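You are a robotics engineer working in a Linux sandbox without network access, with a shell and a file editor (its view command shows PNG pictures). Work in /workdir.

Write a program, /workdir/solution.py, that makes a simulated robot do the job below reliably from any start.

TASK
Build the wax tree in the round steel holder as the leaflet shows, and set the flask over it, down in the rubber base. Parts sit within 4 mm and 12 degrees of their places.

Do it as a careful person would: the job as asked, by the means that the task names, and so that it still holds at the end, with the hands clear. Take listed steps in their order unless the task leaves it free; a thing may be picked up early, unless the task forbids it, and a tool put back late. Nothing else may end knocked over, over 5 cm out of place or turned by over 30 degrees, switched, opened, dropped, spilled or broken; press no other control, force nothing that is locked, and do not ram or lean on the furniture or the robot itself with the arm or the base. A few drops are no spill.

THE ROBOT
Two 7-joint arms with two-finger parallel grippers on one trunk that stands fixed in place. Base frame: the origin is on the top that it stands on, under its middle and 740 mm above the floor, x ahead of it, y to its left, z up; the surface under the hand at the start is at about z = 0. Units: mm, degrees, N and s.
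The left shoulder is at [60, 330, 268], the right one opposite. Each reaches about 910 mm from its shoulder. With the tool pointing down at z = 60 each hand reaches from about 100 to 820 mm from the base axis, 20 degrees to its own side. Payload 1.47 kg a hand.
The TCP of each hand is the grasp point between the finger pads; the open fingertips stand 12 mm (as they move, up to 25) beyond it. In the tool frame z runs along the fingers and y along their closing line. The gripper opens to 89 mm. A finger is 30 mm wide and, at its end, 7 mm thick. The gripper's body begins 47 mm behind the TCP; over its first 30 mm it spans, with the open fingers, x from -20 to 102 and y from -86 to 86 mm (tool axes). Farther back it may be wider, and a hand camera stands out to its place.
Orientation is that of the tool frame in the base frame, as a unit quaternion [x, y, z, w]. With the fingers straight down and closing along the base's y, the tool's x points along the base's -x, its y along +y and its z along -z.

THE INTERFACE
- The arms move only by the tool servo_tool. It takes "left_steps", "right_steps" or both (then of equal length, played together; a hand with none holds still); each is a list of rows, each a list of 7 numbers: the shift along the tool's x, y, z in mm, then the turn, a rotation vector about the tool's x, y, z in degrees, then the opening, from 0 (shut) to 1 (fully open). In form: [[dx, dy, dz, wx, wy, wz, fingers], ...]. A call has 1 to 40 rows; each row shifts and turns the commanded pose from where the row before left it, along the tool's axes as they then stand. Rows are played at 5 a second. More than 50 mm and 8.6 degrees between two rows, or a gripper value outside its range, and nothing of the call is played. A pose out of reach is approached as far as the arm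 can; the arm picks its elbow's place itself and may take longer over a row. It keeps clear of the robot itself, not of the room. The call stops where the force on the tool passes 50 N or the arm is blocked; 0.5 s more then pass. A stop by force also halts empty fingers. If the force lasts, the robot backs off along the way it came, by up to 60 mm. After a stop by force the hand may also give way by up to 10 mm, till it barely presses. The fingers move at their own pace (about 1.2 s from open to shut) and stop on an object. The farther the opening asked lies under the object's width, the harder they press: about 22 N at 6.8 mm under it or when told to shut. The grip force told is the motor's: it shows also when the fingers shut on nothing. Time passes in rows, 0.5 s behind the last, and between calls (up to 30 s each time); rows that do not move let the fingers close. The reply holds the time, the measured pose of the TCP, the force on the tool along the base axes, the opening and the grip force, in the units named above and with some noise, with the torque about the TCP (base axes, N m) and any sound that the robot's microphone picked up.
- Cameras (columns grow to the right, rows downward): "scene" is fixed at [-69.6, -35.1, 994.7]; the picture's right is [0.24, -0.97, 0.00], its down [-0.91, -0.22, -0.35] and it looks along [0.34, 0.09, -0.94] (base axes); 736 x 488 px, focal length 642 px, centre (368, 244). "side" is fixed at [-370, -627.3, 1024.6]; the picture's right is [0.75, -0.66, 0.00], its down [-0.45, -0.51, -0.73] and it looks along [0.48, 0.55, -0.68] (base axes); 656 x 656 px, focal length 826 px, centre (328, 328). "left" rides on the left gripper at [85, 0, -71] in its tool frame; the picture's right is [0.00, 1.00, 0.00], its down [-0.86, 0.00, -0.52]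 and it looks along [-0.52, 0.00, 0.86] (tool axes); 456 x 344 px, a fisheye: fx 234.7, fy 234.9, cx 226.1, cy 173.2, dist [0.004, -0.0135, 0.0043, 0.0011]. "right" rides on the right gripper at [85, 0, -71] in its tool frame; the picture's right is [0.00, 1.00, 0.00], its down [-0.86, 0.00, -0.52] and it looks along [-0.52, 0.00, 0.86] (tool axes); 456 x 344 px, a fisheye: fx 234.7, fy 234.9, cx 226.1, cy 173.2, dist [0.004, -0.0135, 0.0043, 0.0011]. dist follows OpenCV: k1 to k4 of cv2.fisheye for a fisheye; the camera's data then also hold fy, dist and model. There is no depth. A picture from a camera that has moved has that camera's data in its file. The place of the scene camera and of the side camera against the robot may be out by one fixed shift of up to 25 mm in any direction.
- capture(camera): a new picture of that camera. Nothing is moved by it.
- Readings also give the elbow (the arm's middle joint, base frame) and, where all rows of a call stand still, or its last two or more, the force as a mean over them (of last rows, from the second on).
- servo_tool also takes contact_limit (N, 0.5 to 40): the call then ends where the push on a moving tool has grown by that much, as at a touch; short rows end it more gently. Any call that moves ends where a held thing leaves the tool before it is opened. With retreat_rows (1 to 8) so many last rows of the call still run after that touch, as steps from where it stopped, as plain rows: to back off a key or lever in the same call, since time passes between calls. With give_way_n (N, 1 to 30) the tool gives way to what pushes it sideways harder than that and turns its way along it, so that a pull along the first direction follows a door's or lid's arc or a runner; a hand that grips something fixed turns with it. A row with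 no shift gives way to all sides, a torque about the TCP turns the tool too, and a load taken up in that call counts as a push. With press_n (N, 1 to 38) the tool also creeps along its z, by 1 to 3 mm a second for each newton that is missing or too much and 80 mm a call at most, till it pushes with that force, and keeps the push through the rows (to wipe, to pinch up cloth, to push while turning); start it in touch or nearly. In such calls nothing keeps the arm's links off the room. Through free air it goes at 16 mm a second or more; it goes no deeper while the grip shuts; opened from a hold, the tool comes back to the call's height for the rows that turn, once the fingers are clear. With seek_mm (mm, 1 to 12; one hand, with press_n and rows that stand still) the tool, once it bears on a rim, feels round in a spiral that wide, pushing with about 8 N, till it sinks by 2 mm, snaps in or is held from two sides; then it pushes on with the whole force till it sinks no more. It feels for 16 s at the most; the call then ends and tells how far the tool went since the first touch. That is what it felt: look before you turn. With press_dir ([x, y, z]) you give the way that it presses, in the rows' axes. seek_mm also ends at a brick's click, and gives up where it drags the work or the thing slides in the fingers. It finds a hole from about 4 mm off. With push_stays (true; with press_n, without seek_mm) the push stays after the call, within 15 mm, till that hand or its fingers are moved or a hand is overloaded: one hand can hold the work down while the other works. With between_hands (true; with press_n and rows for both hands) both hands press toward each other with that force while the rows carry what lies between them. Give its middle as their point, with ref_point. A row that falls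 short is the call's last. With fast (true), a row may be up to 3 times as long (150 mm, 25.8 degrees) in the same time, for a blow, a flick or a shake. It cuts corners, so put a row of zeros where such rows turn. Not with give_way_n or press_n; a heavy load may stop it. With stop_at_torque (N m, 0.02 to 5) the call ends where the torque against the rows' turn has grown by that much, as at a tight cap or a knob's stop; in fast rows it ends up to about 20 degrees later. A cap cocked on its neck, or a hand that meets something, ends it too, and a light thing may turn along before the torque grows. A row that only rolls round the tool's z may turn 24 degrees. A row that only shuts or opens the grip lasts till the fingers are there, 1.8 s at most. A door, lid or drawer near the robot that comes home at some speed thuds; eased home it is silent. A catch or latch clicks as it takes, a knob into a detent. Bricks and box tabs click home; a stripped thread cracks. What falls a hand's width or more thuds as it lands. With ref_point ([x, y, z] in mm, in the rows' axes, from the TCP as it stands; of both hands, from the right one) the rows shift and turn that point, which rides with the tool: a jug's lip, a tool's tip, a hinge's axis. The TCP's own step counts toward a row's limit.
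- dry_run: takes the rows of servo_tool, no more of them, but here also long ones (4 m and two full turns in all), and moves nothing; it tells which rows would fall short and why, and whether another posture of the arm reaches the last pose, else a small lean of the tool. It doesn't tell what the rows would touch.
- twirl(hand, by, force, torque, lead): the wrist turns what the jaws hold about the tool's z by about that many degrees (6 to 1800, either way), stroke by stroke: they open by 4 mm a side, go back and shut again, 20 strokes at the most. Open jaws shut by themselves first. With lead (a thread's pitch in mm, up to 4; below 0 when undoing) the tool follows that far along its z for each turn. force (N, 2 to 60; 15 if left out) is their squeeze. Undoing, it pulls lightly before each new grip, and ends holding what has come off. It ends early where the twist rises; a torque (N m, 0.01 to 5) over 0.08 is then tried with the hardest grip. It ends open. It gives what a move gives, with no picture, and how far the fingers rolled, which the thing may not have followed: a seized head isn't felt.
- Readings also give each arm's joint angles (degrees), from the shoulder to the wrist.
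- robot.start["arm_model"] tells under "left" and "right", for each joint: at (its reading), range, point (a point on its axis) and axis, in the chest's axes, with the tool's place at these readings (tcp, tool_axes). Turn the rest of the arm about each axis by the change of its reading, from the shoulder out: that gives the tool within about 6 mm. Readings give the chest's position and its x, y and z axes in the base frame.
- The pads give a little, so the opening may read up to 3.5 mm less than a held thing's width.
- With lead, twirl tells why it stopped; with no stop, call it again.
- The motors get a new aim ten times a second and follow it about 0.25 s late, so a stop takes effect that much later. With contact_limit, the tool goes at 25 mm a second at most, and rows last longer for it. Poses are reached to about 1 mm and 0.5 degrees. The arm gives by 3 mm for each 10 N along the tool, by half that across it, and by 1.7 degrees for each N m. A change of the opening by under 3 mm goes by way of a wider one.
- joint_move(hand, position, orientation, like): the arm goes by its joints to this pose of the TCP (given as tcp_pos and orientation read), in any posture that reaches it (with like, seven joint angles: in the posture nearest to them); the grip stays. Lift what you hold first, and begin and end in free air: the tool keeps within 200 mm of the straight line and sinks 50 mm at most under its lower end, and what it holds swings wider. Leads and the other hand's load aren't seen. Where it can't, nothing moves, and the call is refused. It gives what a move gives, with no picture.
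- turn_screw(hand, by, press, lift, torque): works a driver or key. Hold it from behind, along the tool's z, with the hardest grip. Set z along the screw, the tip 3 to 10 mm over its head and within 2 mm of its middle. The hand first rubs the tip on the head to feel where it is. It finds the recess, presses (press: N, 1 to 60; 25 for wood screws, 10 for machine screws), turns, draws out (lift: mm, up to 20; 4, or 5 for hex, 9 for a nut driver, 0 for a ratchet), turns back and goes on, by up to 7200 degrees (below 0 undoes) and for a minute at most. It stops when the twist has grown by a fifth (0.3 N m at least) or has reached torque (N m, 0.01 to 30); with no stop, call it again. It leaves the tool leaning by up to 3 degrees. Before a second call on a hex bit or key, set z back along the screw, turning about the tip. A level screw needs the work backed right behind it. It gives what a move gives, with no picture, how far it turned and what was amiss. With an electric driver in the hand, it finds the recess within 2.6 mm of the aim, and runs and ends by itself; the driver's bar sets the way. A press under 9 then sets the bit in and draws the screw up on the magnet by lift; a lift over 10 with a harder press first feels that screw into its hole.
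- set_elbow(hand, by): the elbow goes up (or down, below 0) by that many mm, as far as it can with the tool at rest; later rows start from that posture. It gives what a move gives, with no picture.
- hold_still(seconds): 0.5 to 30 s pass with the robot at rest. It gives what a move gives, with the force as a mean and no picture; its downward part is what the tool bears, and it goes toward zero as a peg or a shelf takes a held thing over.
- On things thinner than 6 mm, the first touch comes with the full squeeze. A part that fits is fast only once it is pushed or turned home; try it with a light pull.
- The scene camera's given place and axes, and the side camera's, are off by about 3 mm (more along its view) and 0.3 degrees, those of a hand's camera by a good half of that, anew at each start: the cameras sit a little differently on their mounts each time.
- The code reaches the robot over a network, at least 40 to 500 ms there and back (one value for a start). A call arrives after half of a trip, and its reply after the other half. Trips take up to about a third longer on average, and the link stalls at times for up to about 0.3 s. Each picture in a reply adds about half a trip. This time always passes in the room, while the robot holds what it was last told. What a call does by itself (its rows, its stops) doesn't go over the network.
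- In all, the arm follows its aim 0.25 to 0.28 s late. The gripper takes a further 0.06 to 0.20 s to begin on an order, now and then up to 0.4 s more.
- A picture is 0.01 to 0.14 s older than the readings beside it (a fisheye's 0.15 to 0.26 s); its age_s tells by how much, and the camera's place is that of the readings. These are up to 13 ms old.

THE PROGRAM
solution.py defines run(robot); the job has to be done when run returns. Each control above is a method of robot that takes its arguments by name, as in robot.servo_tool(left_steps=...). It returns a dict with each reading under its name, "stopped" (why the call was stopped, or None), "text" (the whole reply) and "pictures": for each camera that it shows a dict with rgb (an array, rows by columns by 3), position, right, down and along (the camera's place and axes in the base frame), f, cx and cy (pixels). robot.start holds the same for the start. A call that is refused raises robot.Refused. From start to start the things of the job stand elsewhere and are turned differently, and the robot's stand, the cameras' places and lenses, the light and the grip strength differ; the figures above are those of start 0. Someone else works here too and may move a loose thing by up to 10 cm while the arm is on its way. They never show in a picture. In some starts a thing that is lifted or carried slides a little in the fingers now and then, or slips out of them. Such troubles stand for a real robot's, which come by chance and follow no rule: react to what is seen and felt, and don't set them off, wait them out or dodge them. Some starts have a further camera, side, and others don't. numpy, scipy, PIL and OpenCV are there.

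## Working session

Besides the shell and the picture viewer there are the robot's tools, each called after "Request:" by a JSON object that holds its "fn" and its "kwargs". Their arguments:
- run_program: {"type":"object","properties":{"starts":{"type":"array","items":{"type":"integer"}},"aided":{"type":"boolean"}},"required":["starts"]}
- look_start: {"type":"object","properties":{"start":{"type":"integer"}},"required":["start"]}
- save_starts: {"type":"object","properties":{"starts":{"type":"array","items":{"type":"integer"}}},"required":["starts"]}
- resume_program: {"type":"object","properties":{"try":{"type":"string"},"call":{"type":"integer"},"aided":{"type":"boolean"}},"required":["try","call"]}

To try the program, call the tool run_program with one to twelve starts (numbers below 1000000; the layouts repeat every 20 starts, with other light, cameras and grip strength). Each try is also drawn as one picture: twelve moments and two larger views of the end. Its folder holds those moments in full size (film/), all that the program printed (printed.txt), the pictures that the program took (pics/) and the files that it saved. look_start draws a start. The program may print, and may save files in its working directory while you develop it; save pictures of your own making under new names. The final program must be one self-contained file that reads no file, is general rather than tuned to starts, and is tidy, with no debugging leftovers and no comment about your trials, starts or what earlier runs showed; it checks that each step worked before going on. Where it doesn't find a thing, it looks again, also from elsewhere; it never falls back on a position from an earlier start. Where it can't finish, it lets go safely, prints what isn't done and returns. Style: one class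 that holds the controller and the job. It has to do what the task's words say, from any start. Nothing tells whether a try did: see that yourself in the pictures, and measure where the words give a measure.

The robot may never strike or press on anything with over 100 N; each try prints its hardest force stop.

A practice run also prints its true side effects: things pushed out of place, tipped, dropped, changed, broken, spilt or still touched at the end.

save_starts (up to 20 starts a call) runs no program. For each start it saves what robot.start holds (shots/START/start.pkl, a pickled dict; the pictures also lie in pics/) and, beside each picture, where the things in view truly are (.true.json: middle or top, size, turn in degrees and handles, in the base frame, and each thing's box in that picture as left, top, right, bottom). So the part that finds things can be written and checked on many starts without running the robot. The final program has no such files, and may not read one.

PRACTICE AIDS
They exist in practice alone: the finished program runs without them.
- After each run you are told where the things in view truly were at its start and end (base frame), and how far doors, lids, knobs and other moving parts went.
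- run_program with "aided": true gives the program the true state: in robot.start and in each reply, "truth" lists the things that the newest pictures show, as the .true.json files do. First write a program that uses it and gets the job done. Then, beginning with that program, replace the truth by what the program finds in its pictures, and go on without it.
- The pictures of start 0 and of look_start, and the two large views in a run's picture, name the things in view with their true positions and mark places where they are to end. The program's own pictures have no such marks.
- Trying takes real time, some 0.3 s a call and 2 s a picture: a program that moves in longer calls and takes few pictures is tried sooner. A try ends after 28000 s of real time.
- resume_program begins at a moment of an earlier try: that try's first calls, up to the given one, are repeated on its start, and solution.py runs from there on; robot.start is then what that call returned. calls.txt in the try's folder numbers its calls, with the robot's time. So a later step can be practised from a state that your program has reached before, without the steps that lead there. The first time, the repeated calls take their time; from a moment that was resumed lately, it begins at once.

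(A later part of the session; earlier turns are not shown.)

```bash
cd /workdir && cat src/5_stock.py src/6_look.py
```

```text
    # ------------------------------------------------------------ finding the things

    def all_of(self, kind):
        return [thing for thing in self.things if thing.kind == kind]

    def forget(self, thing):
        self.things = [other for other in self.things if other is not thing]

    def give_up(self, thing):
        """Notes that a thing is no longer where it was, nor is what it carried."""
        self.forget(thing)
        self.tree = {name: part for name, part in self.tree.items() if part is not thing}
        self.lost[thing.kind] = middle_of(thing) * [1, 1, 0]
        for seat in SEATS:
            if seat.name in self.tree and seat.on not in self.tree:
                self.give_up(self.tree[seat.name])

    def on_table(self, place, beyond=0):
        """Whether a place belongs to this job, rather than to the leaflet or the job next door."""
        x, y = place[:2] - self.holder[:2]
        robot = min(norm(place[:2] - foot) - radius for *foot, radius in FOOTPRINTS)
        return robot > 0 and -345 < y < 560 and -50 < place[0] and x < (self.leaflet + beyond if y < 245 else 400)

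    def ground(self, kind, place):
        """The height of what a thing at this place stands on."""
        for thing in self.things:
            x, y, _ = apply(inv(thing.T), place)
            if thing.kind in ("rack", "block") and kind not in ROUND and kind != "rack":
                if (np.abs([x, y]) < SHAPES[thing.kind].points.max(0)[:2]).all():
                    return 14.2
            elif thing.kind == "base" and kind not in ROUND and np.hypot(x, y) < 50:
                return thing.T[2, 3] + 5
        return 4 if kind != "holder" and norm(place[:2] - self.holder[:2]) < 55 else 0

    def resting(self, kind, R, place):
        """The pose of a thing that rests in this attitude with its middle over the place."""
        model, ground = SHAPES[kind], self.ground(kind, place)
        in_hole = kind in RINGS and R[2, 2] > 0.9 and ground > 10
        height = (IN_RACK if in_hole else ground) - (model.points @ R[2]).min()
        return pose(R, [*(place - R @ model.middle)[:2], height])

    def sightings(self, thing, views):
        """The nearest few views that show the thing unhidden."""
        model = SHAPES[thing.kind]
        points, middle = apply(thing.T, model.skin[::len(model.skin) // 40]), middle_of(thing)
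        share, reach = (0.55, 520) if model.size > 50 else (0.85, 400)
        screens = [(other.T, SCREENS[other.kind]) for other in self.things if other.kind in SCREENS
                   and other.kind != thing.kind and (other.kind == "flask" or other.T[2, 3] > middle[2])]
        ranked = [(norm(view.camera[:3, 3] - middle), in_sight(view, points, screens).mean(), view)
                  for view in views]
        ranked = sorted((r for r in ranked if r[0] < reach and r[1] > share), key=lambda r: r[0] / r[1] ** 2)
        return [view for _, _, view in ranked[:4]]

    def settle(self, thing, views):
        """Fits a thing to the views that show it, and scores how well it agrees with them."""
        views = self.sightings(thing, views)
        if not views:
            return
        kind, middle = thing.kind, SHAPES[thing.kind].middle
        if kind == "rack" and not thing.fixed:
            starts = [thing.T, *(likeness(view, kind, thing.T, 20)[1] for view in views)]
            thing.T = max(starts, key=lambda T: score_of(views, kind, T))
        if thing.leans:
            self.fit_leaning(thing, views[:3] + thing.views, [likeness(views[0], kind, thing.T, 6)[1]])
        else:
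            fit([thing], views, [FLAT], (6, 4, 3, 2, 1.5) if SHAPES[kind].size > 50 else (4, 2.5, 1.5))
            if thing.T[2, 2] < 0.7 and self.touches(thing) and likeness(views[0], kind, thing.T, 3)[0] > 0.5:
                starts = [shifted(thing.T @ pose(turn(lean), middle) @ pose(p=-middle), 5 * Z)
                          for lean in (0 * X, 22 * X, -22 * X, 22 * Z, -22 * Z)]
                self.fit_leaning(thing, views[:3] + thing.views,
                                 [likeness(views[0], kind, T, 6)[1] for T in (thing.T, *starts)])
        thing.score = score_of(views, kind, thing.T)

    def touches(self, thing):
        skin = skin_of(thing)
        others = [skin_of(other) for other in self.things if other is not thing
                  and norm(middle_of(other) - middle_of(thing)) < SHAPES[other.kind].size + 30]
        if not others:
            return False
        others = np.concatenate(others)
        others = others[others[:, 2] > skin[:, 2].min() + 2, :2]
        return len(others) > 0 and cKDTree(others).query(skin[:, :2])[0].min() < 1.5

    def fit_leaning(self, thing, views, starts):
        """Fits a part that may rest on another in any attitude, from several starting poses."""
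        trials = [new_thing(thing.kind, T) for T in starts]
        for trial in trials:
            fit([trial], views, [FREE], (3, 2, 1.5, 1.5))
            if len(views) == 1:
                self.drop_along(trial, middle_of(trial) - views[0].camera[:3, 3])
        best = max(trials, key=lambda trial: agreement(views, trial))
        if thing.leans or agreement(views, best) > agreement(views, thing) + 0.03:
            thing.T, thing.leans = best.T, True

    def drop_along(self, thing, line):
        """Moves a thing along a line of sight until its lowest point is on the ground."""
        lowest = min(skin_of(thing), key=lambda point: point[2])
        thing.T = shifted(thing.T, line * (self.ground(thing.kind, lowest) - lowest[2]) / line[2])

    def guess(self, view, pixel, colour, views):
        """The thing that best explains a patch of colour."""
        trials = []
        for kind, model in SHAPES.items():
            if model.colour != colour or kind == "block":
                continue
            in_rack = self.ground(kind, at_height(view, pixel, 33)) > 10
            stances = [(0, model.period)] * bool(kind != "signet" or in_rack)
            stances += [(LYING[kind], 360 if model.period else 180)] if kind in LYING else []
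            for lean, span in stances:
                place = at_height(view, pixel, 5 if lean else model.middle[2] + IN_RACK * (kind in RINGS))
                search = int(min(20, 3 + 80 * model.size / norm(place - view.camera[:3, 3])))
                poses = [self.resting(kind, rz(yaw) @ rx(lean), place) for yaw in np.arange(0, span + 1, 14.4)]
                score, T = max((likeness(view, kind, T, search) for T in poses), key=lambda r: r[0])
                T = self.resting(kind, T[:3, :3], apply(T, model.middle))
                trials.append((score - 0.06 * (lean > 0 and kind != "signet"), kind, T))
        found = []
        for score, kind, T in sorted(trials, key=lambda r: -r[0])[:3]:
            if score > max(0.5, max(r[0] for r in trials) - 0.15):
                found.append(new_thing(kind, likeness(view, kind, T, 4)[1]))
                self.settle(found[-1], views)
        if all(thing.score < 0.85 for thing in found):
            found += filter(None, (self.guess_freely(view, pixel, kind, views) for kind in self.sought(colour)))
        return max(found, key=lambda t: t.score + 0.04 * t.T[2, 2] * (not t.leans), default=None)

    def sought(self, colour):
        """The kinds of small parts of a colour that have been seen before and are now missing."""
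        return [kind for kind in self.missing()
                if kind in self.lost and kind not in ROUND and SHAPES[kind].colour == colour]

    def guess_freely(self, view, pixel, kind, views):
        """A part in whatever attitude explains a patch well from several sides, or None."""
        place = at_height(view, pixel, self.ground(kind, at_height(view, pixel, 20)) + 12)
        thing = new_thing(kind, pose(p=place - SHAPES[kind].middle))
        views = [seen for seen in self.sightings(thing, views)[:3] if norm(seen.camera[:3, 3] - place) < 300]
        if len(views) < 2:
            return None
        thing.leans = True
        self.fit_leaning(thing, views, likely_poses(kind, place, views))
        thing.score = score_of(views, kind, thing.T) - 0.05
        return thing if thing.score > 0.62 and agreement(views, thing) > 0.4 else None

    def admit(self, thing, confirmed):
        """Adds a newly seen thing; where that makes one too many, the least certain one goes."""
        same_colour = [t for t in self.things if SHAPES[t.kind].colour == SHAPES[thing.kind].colour]
        if not self.on_table(middle_of(thing), 45 * (thing.score > 0.78)) or any(
                norm(middle_of(t) - middle_of(thing)) < 10 for t in same_colour):
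            return
        x, y, _ = skin_of(thing).max(0) - self.holder
        if x > self.leaflet and y < 245 and thing.score > 0.78:
            self.leaflet = x
            self.furnish(self.holder)
        thing.vague = thing.score < 0.8 and self.is_roofed() and norm((middle_of(thing) - self.holder)[:2]) < 52
        self.things.append(thing)
        confirmed.append(thing)
        held = sum(load is not None and load.kind == thing.kind for load in self.load.values())
        if len(self.all_of(thing.kind)) + held > COUNTS[thing.kind]:
            def certainty(t):
                distance = norm(middle_of(t) - middle_of(thing))
                return t.score if distance > 140 or any(t is c for c in confirmed) else 0.5 + distance / 4000
            self.forget(min((t for t in self.all_of(thing.kind) if not t.fixed), key=certainty))

    def find_round(self, kind, views):
        found = []
        for place in find_circles(views, *ROUND[kind]):
            trial = new_thing(kind, pose(p=place))
            self.settle(trial, views)
            edges = agreement(self.sightings(trial, views), trial)
            if trial.score > 0.5 and edges > 0.38 and (kind == "holder" or self.on_table(trial.T[:3, 3])):
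                found.append((trial.score + edges, trial))
        if found:
            self.things.append(max(found, key=lambda entry: entry[0])[1])

    def patches(self, view, colour, centre, radius):
        """Patches of a colour that no known thing explains, each with its distance from the camera."""
        sought = bool(self.sought(colour))
        deceptive = ["flask", "runner", "band"] + ["base"] * (not sought) if colour == "olive" else []
        known = [t for t in self.things if SHAPES[t.kind].colour == colour or t.kind in deceptive]
        mask = (colour_map(view, colour) > 0.5) & open_area(view) & ~covered(view, known, 3)
        mask = cv2.morphologyEx(mask.astype(np.uint8), cv2.MORPH_CLOSE, np.ones((3, 3)))
        _, _, stats, pixels = cv2.connectedComponentsWithStats(mask)
        for area, pixel in zip(stats[1:, 4], pixels[1:]):
            place = at_height(view, pixel, 12)
            distance = norm(place - view.camera[:3, 3])
            large = area * (distance / view.focal[0]) ** 2 > (4000 if colour == "wood" else 45)
            if large and distance < 430 and self.on_table(place, 45 * sought) and norm((place - centre)[:2]) < radius:
                yield distance, pixel

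    def take_stock(self, views, centre=np.zeros(3), radius=np.inf):
        """Checks the loose things round a place against the views, and adds those that are new."""
        confirmed = []
        for thing in [t for t in self.things if not t.fixed and not t.vague]:
            near = norm((middle_of(thing) - centre)[:2]) < radius + SHAPES[thing.kind].size
            if near and self.sightings(thing, views):
                self.settle(thing, views)
                if thing.score < 0.5 and agreement(self.sightings(thing, views), thing) < 0.42:
                    self.give_up(thing)
                thing.score = max(thing.score, 0.6)
                confirmed.append(thing)
        for kind in ("flask", "base"):
            if not self.all_of(kind) and not any(t and t.kind == kind for t in self.load.values()):
                self.find_round(kind, views)
        for colour in ("wood", "red", "purple", "blue", "olive"):
            seeds = [(*patch, view) for view in views for patch in self.patches(view, colour, centre, radius)]
            for _, pixel, view in sorted(seeds, key=lambda seed: seed[0]):
                known = [t for t in self.things if SHAPES[t.kind].colour == colour and t.kind != "block"]
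                if not any(norm(project(view, middle_of(t)) - pixel) < 9 for t in known):
                    thing = self.guess(view, pixel, colour, views)
                    if thing and thing.score > 0.55:
                        self.admit(thing, confirmed)
        self.survey_room()
    # ------------------------------------------------------------ looking

    def view(self, hand):
        picture = self.robot.capture(camera=hand)["pictures"][hand]
        screens = [(self.tool(h), hand_boxes(self.opening(h))[:9 if h == hand else None]) for h in HANDS]
        return make_view(picture, hand, self.tool(hand) @ self.mount[hand], [*screens, (pose(), MAST_PLATE)])

    def look(self, hand):
        self.readings = self.robot.hold_still(seconds=0.5)
        return self.view(hand)

    def aimed(self, hand, point, distance, yaw, tilt, off=20):
        """The tool pose whose camera sees a point at this distance, `off` degrees from the fingers' way."""
        R = tool_axes(yaw, tilt)
        return pose(R, point - R @ (distance * ry(-off) @ Z + self.mount[hand][:3, 3]))

    def viewpoint(self, hand, T):
        """The best posture for a picture and its cost, which is infinite where there is none."""
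        if self.hand_gaps(T, hand_boxes(89), self.room).min() > 15:
            for q, cost in zip(*self.postures(hand, T, 89)):
                return q, cost
        return None, np.inf

    def look_from(self, hand, poses):
        """The views from those of the tool poses that the arm can reach."""
        views = []
        for T in poses:
            q = self.viewpoint(hand, T)[0]
            if q is not None:
                with contextlib.suppress(Setback):
                    self.travel(hand, q)
                    if self.jaws[hand] < 89:
                        self.set_jaws(hand, 89)
                    views.append(self.look(hand))
        return views

    def look_round(self, point, count, distance=180):
        """Views of a point from clearly different sides; from higher up while the tall flask is not found."""
        options, views, turned = [], [], self.random.uniform(0, 45)
        if "flask" in self.missing():
            distance = max(distance, 310)
        for hand, yaw, tilt in itertools.product(HANDS, np.arange(turned, 360, 45), (10, -15)):
            T = self.aimed(hand, point, distance, yaw, tilt)
            cost = self.viewpoint(hand, T)[1] + 40 * self.is_parked(hand) + 40 * (tilt < 0)
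            options.append((cost, hand, T))
        for cost, hand, T in sorted(options, key=lambda option: option[0]):
            eye = (T @ self.mount[hand])[:3, 3]
            clear = not hidden(eye, point + circle(20, 0, n=6), pose(), MAST_PLATE).any()
            if cost < np.inf and len(views) < count and clear and all(
                    angle(eye - point, view.camera[:3, 3] - point) > 33 for view in views):
                views += self.look_from(hand, [T])
        return views

    def overview(self, hand, stations):
        return self.look_from(hand, [self.aimed(hand, np.array(s[:3], float), 0, *s[3:]) for s in stations])

    def find_holder(self):
        views = []
        for hand, stations in itertools.product(("right", "left"), (slice(0, 2), slice(2, 5))):
            views += self.overview(hand, STATIONS[hand][stations])
            self.find_round("holder", views)
            if self.things:
                self.tree["holder"] = holder = self.things[0]
                holder.fixed, self.holder = True, holder.T[:3, 3]
                self.things.append(new_thing("block", pose(p=self.holder + BLOCK_PLACE), fixed=True))
                self.furnish(self.holder)
                return views
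        raise Setback("the holder is not to be seen")

    def calibrate(self, views):
        """Corrects the mounts of both cameras from views of the holder; tells whether the views then agree."""
        holder = self.tree["holder"]
        near = [t for t in self.things if not t.fixed and not t.leans and t.score > 0.7
                and t.kind not in ("flask", "rack") and norm(middle_of(t) - self.holder) < 200]
        for things, reaches in (([holder], (9, 6, 4, 3, 2)), ([holder, *near], (2.5, 2, 1.5, 1.5))):
            for hand, change in fit(things, views, [FLAT] * len(things), reaches, HANDS).items():
                self.mount[hand] = self.mount[hand] @ change
        self.holder = holder.T[:3, 3]
        return all(agreement([view for view in views if view.hand == hand], holder) > 0.55 for hand in HANDS)

    def survey(self):
        """Finds the holder and the parts, and calibrates the hands' cameras on them."""
        self.park("left")
        views = self.find_holder() + self.overview("right", STATIONS["right"][2:])
        views += self.overview("left", STATIONS["left"])
        self.take_stock(views)
        if "flask" in self.missing():
            self.search()
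        close = []
        for turned in (0, 30):
            for hand, side in (("left", -1), ("right", 1)):
                close += self.look_from(hand, [
                    self.aimed(hand, self.holder + 5 * Z, 185, side * (yaw + turned), tilt, off) for yaw, tilt, off in
                    ((-90, -20, 20), (-90, 25, 15), (180, 0, 15), (90, -20, 20), (90, 25, 15))])
            if self.calibrate(close):
                break
        self.take_stock(close, self.holder, 130)
        self.search()
        self.find_holes()

    def missing(self):
        held = [load.kind for load in self.load.values() if load]
        return [kind for kind, count in COUNTS.items()
                if kind != "rack" and len(self.all_of(kind)) + held.count(kind) < count]

    def search(self):
        """Looks for what is missing: where it was last, round the holder, then all over the mat."""
        last = [self.lost[kind] for kind in self.missing() if kind in self.lost]
        spots = [(place, 3, 230) for place in (*last, self.holder + 20 * Z)]
        spots += [(np.array([x, y, 0.0]), 1, 260)
                  for y, x in itertools.product((20, 200, 380, 500, -160, -300), (420, 260, 110, 570))
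                  if x < 500 or y > 300]
        for place, count, distance in spots:
            if self.missing():
                known = list(self.things)
                self.take_stock(self.look_round(place, count, distance), place, 250)
                for thing in [t for t in self.loose() if t.score < 0.85 and all(t is not k for k in known)]:
                    self.examine(thing)
        if self.missing() and self.is_roofed():
            self.look_under_tree()

    def is_roofed(self):
        """Whether a runner stands over the rubber base."""
        return any(norm((runner.T[:3, 3] - self.holder)[:2]) < 10 and runner.T[2, 3] > 20
                   for runner in self.all_of("runner"))

    def look_under_tree(self):
        """Notes a missing part whose colour shows under the runner, though its pose cannot be told there."""
        views = self.look_round(self.holder + 15 * Z, 4)
        for kind in self.missing():
            for view in views:
                for _, pixel in self.patches(view, SHAPES[kind].colour, self.holder, 50):
                    if kind in LYING and kind in self.missing():
                        T = self.resting(kind, rx(LYING[kind]), at_height(view, pixel, 14))
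                        self.things.append(new_thing(kind, T))
                        self.things[-1].vague = True

    def examine(self, thing):
        """Finds a thing anew from close by, from several sides."""
        place = middle_of(thing)
        views = self.look_round(place, 3, 150 + SHAPES[thing.kind].size * 2)
        if thing.vague or self.sightings(thing, views):
            self.forget(thing)
            self.lost[thing.kind] = place * [1, 1, 0]
        self.take_stock(views, place, 60)
        if thing.vague and thing.kind in self.missing() and self.is_roofed():
            self.things.append(thing)
        for other in self.loose():
            if norm(middle_of(other) - place) < 40:
                other.views = views

    def spots_of(self, holes, view, reach):
        """For each of the rack's holes that nothing hides, by its number: where the view shows it, or None."""
        view = self.unhidden(view, self.all_of("rack")[0], ())
        clear = ~covered(view, [thing for thing in self.things if thing.kind != "rack"], 6)
        return {k: dark_spot(view, hole, reach) for k, hole in enumerate(holes)
                if in_sight(view, hole + circle(6, 0, n=6)).all()
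                and clear[tuple(project(view, hole).astype(int)[::-1])]}

    def find_holes(self):
        """Finds the empty holes of the rack from close by."""
        for rack in self.all_of("rack"):
            views, rack.fixed = self.look_round(middle_of(rack), 2, 210), False
            self.take_stock(views, middle_of(rack), 130)
        for rack in self.all_of("rack"):
            found, self.holes = [self.spots_of(apply(rack.T, RACK_HOLES), view, 4.5) for view in views], []
            for k in range(len(RACK_HOLES)):
                spots = [spots[k] for spots in found if spots.get(k) is not None]
                if spots and np.ptp(spots, axis=0).max() < 2.5:
                    self.holes.append(np.mean(spots, axis=0))
            rack.fixed = len(self.holes) > 0

    def follow_rack(self, place, view):
        """Follows the loose rack by its holes near a place, and tells how far it has shifted there."""
        holes = [hole for hole in self.holes if norm((hole - place)[:2]) < 85]
        spots = self.spots_of(holes, view, 6)
        found = [(spot - holes[k], (20 + norm(holes[k] - place)) ** -2) for k, spot in spots.items() if spot is not None]
        if len(found) < len(spots) / 2 - 0.5:
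            self.holes, self.all_of("rack")[0].fixed = [], False
            raise Setback("the rack has moved")
        shift = sum((by * weight for by, weight in found), 0 * X) / (sum(weight for _, weight in found) + 1e-9)
        self.holes = [hole + shift for hole in self.holes]
        for rack in self.all_of("rack"):
            rack.T = shifted(rack.T, shift)
        return shift

    def unhidden(self, view, part, others):
        """The view without what the held part and the higher of the other parts hide of this one."""
        for other in others:
            if other.T[2, 3] > part.T[2, 3] + 1 and other.kind != "runner":
                view = behind(view, other.T, SHAPES[other.kind].boxes)
        for hand, load in self.load.items():
            if load:
                view = behind(view, self.tool(hand) @ load.T, SHAPES[load.kind].boxes)
        return view

    def refit(self, name, *views):
        """Follows a part of the tree that has shifted or turned."""
        part = self.tree[name]
        views = [self.unhidden(view, part, self.tree.values()) for view in views]
        T = best_fit(part.kind, turns_of(part), views, SEATED)
        if part.kind == "base":
            T = shifted(T, 0.6 * (self.holder - T[:3, 3]) * [1, 1, 0])
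        self.follow(name, T)

    def follow(self, name, T):
        """Notes a new pose for a part of the tree and the rings on it."""
        change, self.tree[name].T = T @ inv(self.tree[name].T), T
        for seat in SEATS:
            if seat.on == name and seat.radius and seat.name in self.tree:
                self.tree[seat.name].T = change @ self.tree[seat.name].T
        self.survey_room()

    def lean_of(self, name, view):
        """How far a part of the tree is tipped."""
        trial = new_thing(self.tree[name].kind, self.tree[name].T)
        fit([trial], [self.unhidden(view, trial, self.tree.values())], [ROCKING], (5, 4, 3, 2, 1.5))
        return angle(trial.T[:3, 2], Z)

    def confirm(self, seat, views):
        """Whether the views show a part in its seat; if not, it counts as lost."""
        part = self.tree[seat.name]
        if max(likeness(view, part.kind, part.T, 4)[0] for view in views) < 0.6:
            self.give_up(part)
        return seat.name in self.tree

    def gauge(self, hand, views):
        """The held part's pose in the tool frame, from views in that frame; one view keeps its height."""
        load = self.load[hand]
        frame = pose(ry(heading(load.T[[2, 0], 2])))
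        starts, slack = turns_of(load), load.hold.slack * np.array([1, 1, 0.01, 1, 1, 1])
        if len(views) > 1:
            middle, slack = middle_of(load), load.hold.slack
            starts += [pose(ry(swing), middle + shift) @ shifted(load.T, -middle) for swing, shift in
                       itertools.product((0, 9, -9, 20, -20), (0 * X, 4 * X, -4 * X, 4 * Z, -4 * Z))][1:]
        return frame @ best_fit(load.kind, inv(frame) @ starts, [seen_from(v, inv(frame)) for v in views], slack)

    def show(self, hand):
        """Measures the grip with both cameras, in two postures."""
        load, views = self.load[hand], []
        self.park(OTHER[hand])
        for q in SHOWN[[0, 2 if load.hold.slack == BY_EDGES else 1]]:
            self.travel(hand, q)
            self.check_held(hand)
            views += [seen_from(view, inv(self.tool(hand))) for view in (self.look(hand), self.view(OTHER[hand]))]
        T = self.gauge(hand, views)
        if agreement(views, new_thing(load.kind, T)) < 0.34:
            load.setbacks = HOPELESS
            raise Setback(f"the {load.kind} is not held as it should be")
        load.T, load.unsure = shifted(T, GAUGE_OFFSET), False

    def check_grip(self, hand, view):
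        """Makes sure by the hand's own camera that the part has not slid in the fingers."""
        load, eye = self.load[hand], self.mount[hand][:3, 3]
        T = self.gauge(hand, [seen_from(view, inv(self.tool(hand)))])
        points = np.outer([1, load.hold.slack == BY_EDGES], SHAPES[load.kind].middle)
        slid = max(np.radians(angle(a - eye, b - eye)) * norm(a - eye)
                   for a, b in zip(apply(T, points), apply(load.T, points)))
        if slid > 1.3 and load.kind not in ROUND and load.setbacks < 2:
            load.unsure = True
            raise Setback(f"the {load.kind} has slid in the fingers")
        if load.hold.slack == BY_SHAFT:
            load.T = T
```

```bash
cd /workdir && cat src/8_handle.py; cat mk.py; ls *.py
```

```text
    # ------------------------------------------------------------ handling

    def check_reach(self, hand, T):
        """Asks the robot whether it would follow a straight move."""
        reply = self.robot.dry_run(**{hand + "_steps": self.rows(hand, self.aim[hand], T, 10)})
        if "fall short" in reply["text"]:
            self.failed.append((hand, T))
            raise Setback(f"the {hand} arm cannot reach down there")

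    def rise(self, hand, by=55):
        T = self.aim[hand]
        self.slide(hand, shifted(T, by * self.way_out(T)), step=10)

    def close_on(self, move):
        """Comes down on a thing from above it, and grips it."""
        hand, thing, grasp = move.hand, move.thing, move.hold
        T = thing.T @ inv(grasp.grip)
        way = self.way_out(T)
        if self.tightness(T, grasp.opening, self.room_without(thing), move.way.rise) == np.inf:
            raise Setback(f"there is no room to grip the {thing.kind}")
        self.check_reach(hand, T)
        self.set_jaws(hand, grasp.opening, still=0)
        touched = self.steer(hand, shifted(T, 20 * way), grasp.contact) or self.slide(
            hand, shifted(self.aim[hand], (T[2, 3] - self.tool(hand)[2, 3]) * way), step=3, contact_limit=3)
        if self.tool(hand)[2, 3] - T[2, 3] < (2 if touched else 3):
            if touched:
                self.rise(hand, 0.5)
            self.set_jaws(hand, 0)
            if abs(self.opening(hand) - grasp.width) < 2:
                off = inv(self.tool(hand)) @ thing.T - grasp.grip
                return shifted(grasp.grip, off[:3, 3] * [1, 0, 1])
        self.failed.append((hand, T))
        thing.views, thing.score = [], 0
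        self.withdraw(hand, grasp, move.way.rise)
        raise Setback(f"the {thing.kind} was not gripped")

    def hover(self, move):
        """Brings the empty hand over a thing, and looks."""
        if self.jaws[move.hand] != LOOKING:
            self.set_jaws(move.hand, LOOKING, still=0)
        self.travel(move.hand, move.way.above, [move.way.at])
        return self.look(move.hand)

    def withdraw(self, hand, grasp, by=55):
        self.set_jaws(hand, grasp.opening)
        self.rise(hand, by)
        self.set_jaws(hand, LOOKING, still=0)

    @staticmethod
    def is_unclear(thing):
        """Whether a thing should be looked at from several sides before it is gripped."""
        return not thing.views and (thing.leans or thing.score < (0.8 if thing.T[2, 2] < 0.7 else 0.55))

    def sight(self, move):
        """Brings the empty hand over a loose thing and makes sure that it still lies there."""
        thing = move.thing
        before, view = thing.T, self.hover(move)
        self.take_stock([view], middle_of(thing), 130)
        if not self.sightings(thing, [view]):
            self.failed.append((move.hand, thing.T @ inv(move.hold.grip)))
            raise Setback(f"the {thing.kind} is hidden from the hand")
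        if all(thing is not t for t in self.things) or not alike(before, thing.T, 8, 15) or self.is_unclear(thing):
            raise Setback(f"the {thing.kind} has moved")

    def drag(self, move):
        """Draws a lying part into the open with the tips of the shut fingers."""
        hand, thing = move.hand, move.thing
        self.sight(move)
        T = thing.T @ inv(move.hold.grip)
        self.check_reach(hand, T)
        self.set_jaws(hand, 0)
        if not self.steer(hand, shifted(T, 10 * Z), move.hold.contact):
            self.slide(hand, shifted(T, -6 * Z), step=1.5, contact_limit=1.5)
            self.press(hand, 2, move.shift)
        self.withdraw(hand, move.hold)
        self.give_up(thing)

    def pick(self, move):
        hand, thing = move.hand, move.thing
        self.sight(move)
        load = new_thing(thing.kind, self.close_on(move))
        load.hold, load.width, load.setbacks = move.hold, self.opening(hand), 0
        load.unsure = move.goal.depth > 0 and move.hold.slack != BY_SHAFT and thing.kind != "flask"
        self.load[hand] = load
        self.awkward += [thing.T] * (move.goal.depth == 0)
        self.forget(thing)
        self.survey_room()
        self.rise(hand, move.way.rise)
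        self.check_held(hand)

    def holds(self, hand):
        return self.opening(hand) > 1

    def check_held(self, hand):
        load = self.load[hand]
        if not self.holds(hand):
            raise Setback(f"the {load.kind} slipped out")
        if abs(self.opening(hand) - load.width) > 2.5 and load.setbacks < HOPELESS:
            load.setbacks = HOPELESS
            raise Setback(f"the {load.kind} has turned in the fingers")

    def foot(self, hand):
        return (self.tool(hand) @ self.load[hand].T)[:3, 3]

    def let_go(self, hand):
        load = self.load[hand]
        thing = new_thing(load.kind, self.tool(hand) @ load.T)
        self.load[hand] = None
        self.things.append(thing)
        self.withdraw(hand, load.hold)
        return thing

    def deliver(self, hand, seat):
        """Takes the held part to its seat or, where that cannot be, to the rack or a free spot."""
        load = self.load[hand]
        hopeful = seat and load.setbacks < HOPELESS
        if hopeful and load.unsure:
            self.show(hand)
        for goals in self.goal_sets(load, seat) if hopeful else [self.table_goals(load)]:
            best = self.best_goal(hand, load.hold, load.T, goals, {})
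            if best:
                _, goal, way = best
                self.travel(hand, way.above, [way.at])
                self.check_held(hand)
                return self.insert(hand, goal) if goal.depth else self.set_down(hand, goal)
        raise Setback(f"there is no place for the {load.kind}")

    def set_down(self, hand, goal):
        T = shifted(goal.T @ inv(self.load[hand].T), -6 * Z)
        self.check_reach(hand, T)
        if not self.slide(hand, shifted(T, 16 * Z), step=10, contact_limit=3):
            self.slide(hand, T, step=2, contact_limit=2.5)
        self.check_held(hand)
        self.leave_loose(hand, goal)

    def leave_loose(self, hand, goal):
        thing = self.let_go(hand)
        thing.T = self.resting(thing.kind, goal.T[:3, :3], middle_of(thing))
        self.take_stock([self.look(hand)], middle_of(thing), 60)

    def insert(self, hand, goal):
        """Puts the held part into a hole of the rack or into its seat, and lets go."""
        load, seat, view = self.load[hand], goal.seat, self.look(hand)
        self.check_grip(hand, view)
        if not seat:
            goal.T = shifted(goal.T, self.follow_rack(goal.T[:3, 3], view))
        elif load.kind not in ROUND:
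            self.refit(seat.on, view)
            goal.T = pose(goal.T[:3, :3], self.place_of(seat))
        self.check_reach(hand, goal.T @ inv(load.T))
        if not (self.socket_in(hand, goal) if seat and seat.radius else self.press_in(hand, goal)):
            load.unsure = load.kind not in ROUND
            self.holes = [hole for hole in self.holes if norm((hole - goal.T[:3, 3])[:2]) > 5]
            self.rise(hand, goal.rise)
            raise Setback(f"the {load.kind} did not go in")
        if not seat:
            return self.leave_loose(hand, goal)
        self.tree[seat.name] = part = self.let_go(hand)
        part.fixed, part.T = True, pose(rz(heading(part.T[:, 0])), self.place_of(seat))
        self.inspect(hand, seat)

    def press_in(self, hand, goal):
        """Feels for the mouth of a hole and pushes the part home; tells whether it got there.

        A part that sticks on the way in is worked down. So is one that lands on a rim which cannot give way.
        """
        load = self.load[hand]
        T, foot = goal.T @ inv(load.T), load.T[:3, 3]
        firm = goal.seat and self.tree[goal.seat.on].kind in ROUND

        def left():
            self.check_held(hand)
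            return self.foot(hand)[2] - goal.T[2, 3]

        for probe in PROBES:
            self.steer(hand, shifted(T, probe + (goal.depth + 2.5) * Z), foot)
            for force in (3, 5):
                if left() > 1 and (force == 3 or goal.seat or left() < goal.depth - 0.7):
                    self.slide(hand, shifted(self.aim[hand], -(left() + 0.5 + 0.3 * force) * Z),
                               step=0.2 * force, contact_limit=force)
            if goal.seat and 1 < left() < goal.depth + (3 if firm else -0.7):
                self.press(hand, 9, 0 * X, seek_mm=3)
            if left() < (6 if load.kind == "flask" else 2):
                return left() > -3.5 and norm((self.foot(hand) - goal.T[:3, 3])[:2]) < 7
            if left() > goal.depth + 3:
                return False
            self.slide(hand, shifted(self.aim[hand], (goal.depth + 2.5 - left()) * Z), step=3)
        return False

    def socket_in(self, hand, goal):
        """Lowers a ring into its socket, and turns the runner to its bearing with it.

        The runner is too light to be felt: a stem that lands on the rim tips it instead. On the
        outer rim that brings the hole under the stem, so the aim is a little outside the middle.
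        """
        load, seat = self.load[hand], goal.seat
        T, foot, runner = goal.T @ inv(load.T), load.T[:3, 3], self.tree[seat.on]
        for outside in (0.7, 1.5, 0):
            if self.steer(hand, shifted(T, outside * goal.outward + (seat.depth + 1.5) * Z), foot):
                return False
            self.slide(hand, shifted(self.aim[hand], (goal.T[2, 3] + 3 - self.foot(hand)[2]) * Z), step=1)
            if self.lean_of(seat.on, self.look(hand)) < 4.5:
                break
            self.slide(hand, shifted(self.aim[hand], (seat.depth - 1) * Z), step=1)
        else:
            return False
        self.follow(seat.on, pose(rz(heading(runner.T[:, 0]) - self.bearing(seat.on)), runner.T[:3, 3]))
        self.slide(hand, shifted(self.aim[hand], self.place_of(seat) + 0.5 * Z - self.foot(hand)), step=1)
        self.check_held(hand)
        return True

    def bearing(self, name):
        """How far a runner is turned from where the leaflet shows it."""
        return wrap(heading(self.tree[name].T[:, 0]) - 180, 72)

    def inspect(self, hand, seat):
        """Checks that the part stands in its seat, after the hand has left it."""
        view = self.look(hand)
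        self.refit(seat.on if seat.radius else seat.name, view)
        part = self.tree[seat.name]
        if part.kind not in (*ROUND, *RINGS) and (agreement([view], part) < 0.22 or self.lean_of(seat.name, view) > 13):
            self.give_up(part)
        if seat.name not in self.tree or not self.confirm(seat, [view]):
            raise Setback(f"the {seat.name} is not in its place")

    def is_askew(self, seat):
        off = abs(self.yaw_error(seat, self.tree[seat.name].T))
        if seat.radius:
            return off > 6 or (seat.name.endswith("5") and abs(self.bearing(seat.on)) > 2.5)
        return off > (10 if seat.kind == "runner" else 5)

    def square_up(self, seat):
        """Turns a part in its seat; a ring takes its runner along to the right bearing."""
        part = self.tree[seat.name]
        support = self.tree[seat.on]
        R = rz(heading(part.T[:, 0]) - self.yaw_error(seat, part.T))
        place = support.T[:3, 3] + rz(seat.yaw) @ [seat.radius, 0, seat.height]
        move = self.plan_turn(part, pose(R, place))
        if move is None:
            raise Setback(f"the {seat.name} cannot be turned")
        hand = move.hand
        self.refit(seat.on if seat.radius else seat.name, self.hover(move))
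        grip = self.close_on(move)
        self.slide(hand, shifted(pose(R, place) @ inv(grip), 0.3 * Z), step=2, contact_limit=8)
        turned = self.tool(hand) @ grip
        self.withdraw(hand, move.hold)
        if seat.radius:
            self.follow(seat.on, pose(rz(heading(support.T[:, 0]) - self.bearing(seat.on)), support.T[:3, 3]))
        part.T = pose(rz(heading(turned[:, 0])), self.place_of(seat))
        self.inspect(hand, seat)

import sys,glob,base64,os
a=sys.argv[1:]
s=''.join(open(f).read() for f in sorted(glob.glob('/workdir/src/*.py')))
if a[:1]!=['final']:
    s+=open('/workdir/dev_head.py').read()
    for x in a:
        if x.endswith('.pkl'): s+='STATE=(%d,%r)\n'%(int(x[-8:-4]),base64.b64encode(open(x,'rb').read()))
        elif x.isdigit(): s+='UNTIL=%s\n'%x
        elif x.endswith('.py'): s+=open(x).read()
open('/workdir/solution.py','w').write(s);compile(s,'solution.py','exec');print(len(s.split('\n')),'lines')
base.py
cam.py
crops.py
data.py
dev_head.py
e1.py
e2.py
e3.py
e4.py
ed.py
ex.py
ex30.py
ex31.py
ex32.py
ex33.py
exlib.py
fit0.py
g1.py
g2.py
g3.py
g4.py
job.py
kin0.py
lg.py
mk.py
ov.py
solution.py
st.py
sub.py
t1.py
t10.py
t11.py
t12.py
t13.py
t14.py
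t15.py
t16.py
t17.py
t18.py
t19.py
t2.py
t20.py
t21.py
t22.py
t23.py
t24.py
t25.py
t26.py
t27.py
t28.py
t29.py
t3.py
t30.py
t31.py
t32.py
t33.py
t34.py
t35.py
t36.py
t37.py
t38.py
t39.py
t4.py
t40.py
t41.py
t42.py
t43.py
t44.py
t45.py
t46.py
t47.py
t48.py
t49.py
t5.py
t50.py
t51.py
t52.py
t53.py
t54.py
t55.py
t56.py
t57.py
t58.py
t59.py
t6.py
t60.py
t61.py
t62.py
t63.py
t64.py
t65.py
t66.py
t67.py
t68.py
t69.py
t7.py
t70.py
t71.py
t72.py
t73.py
t74.py
t75.py
t8.py
t9.py
t_cov.py
t_kin.py
tr.py
tt.py
views.py
```

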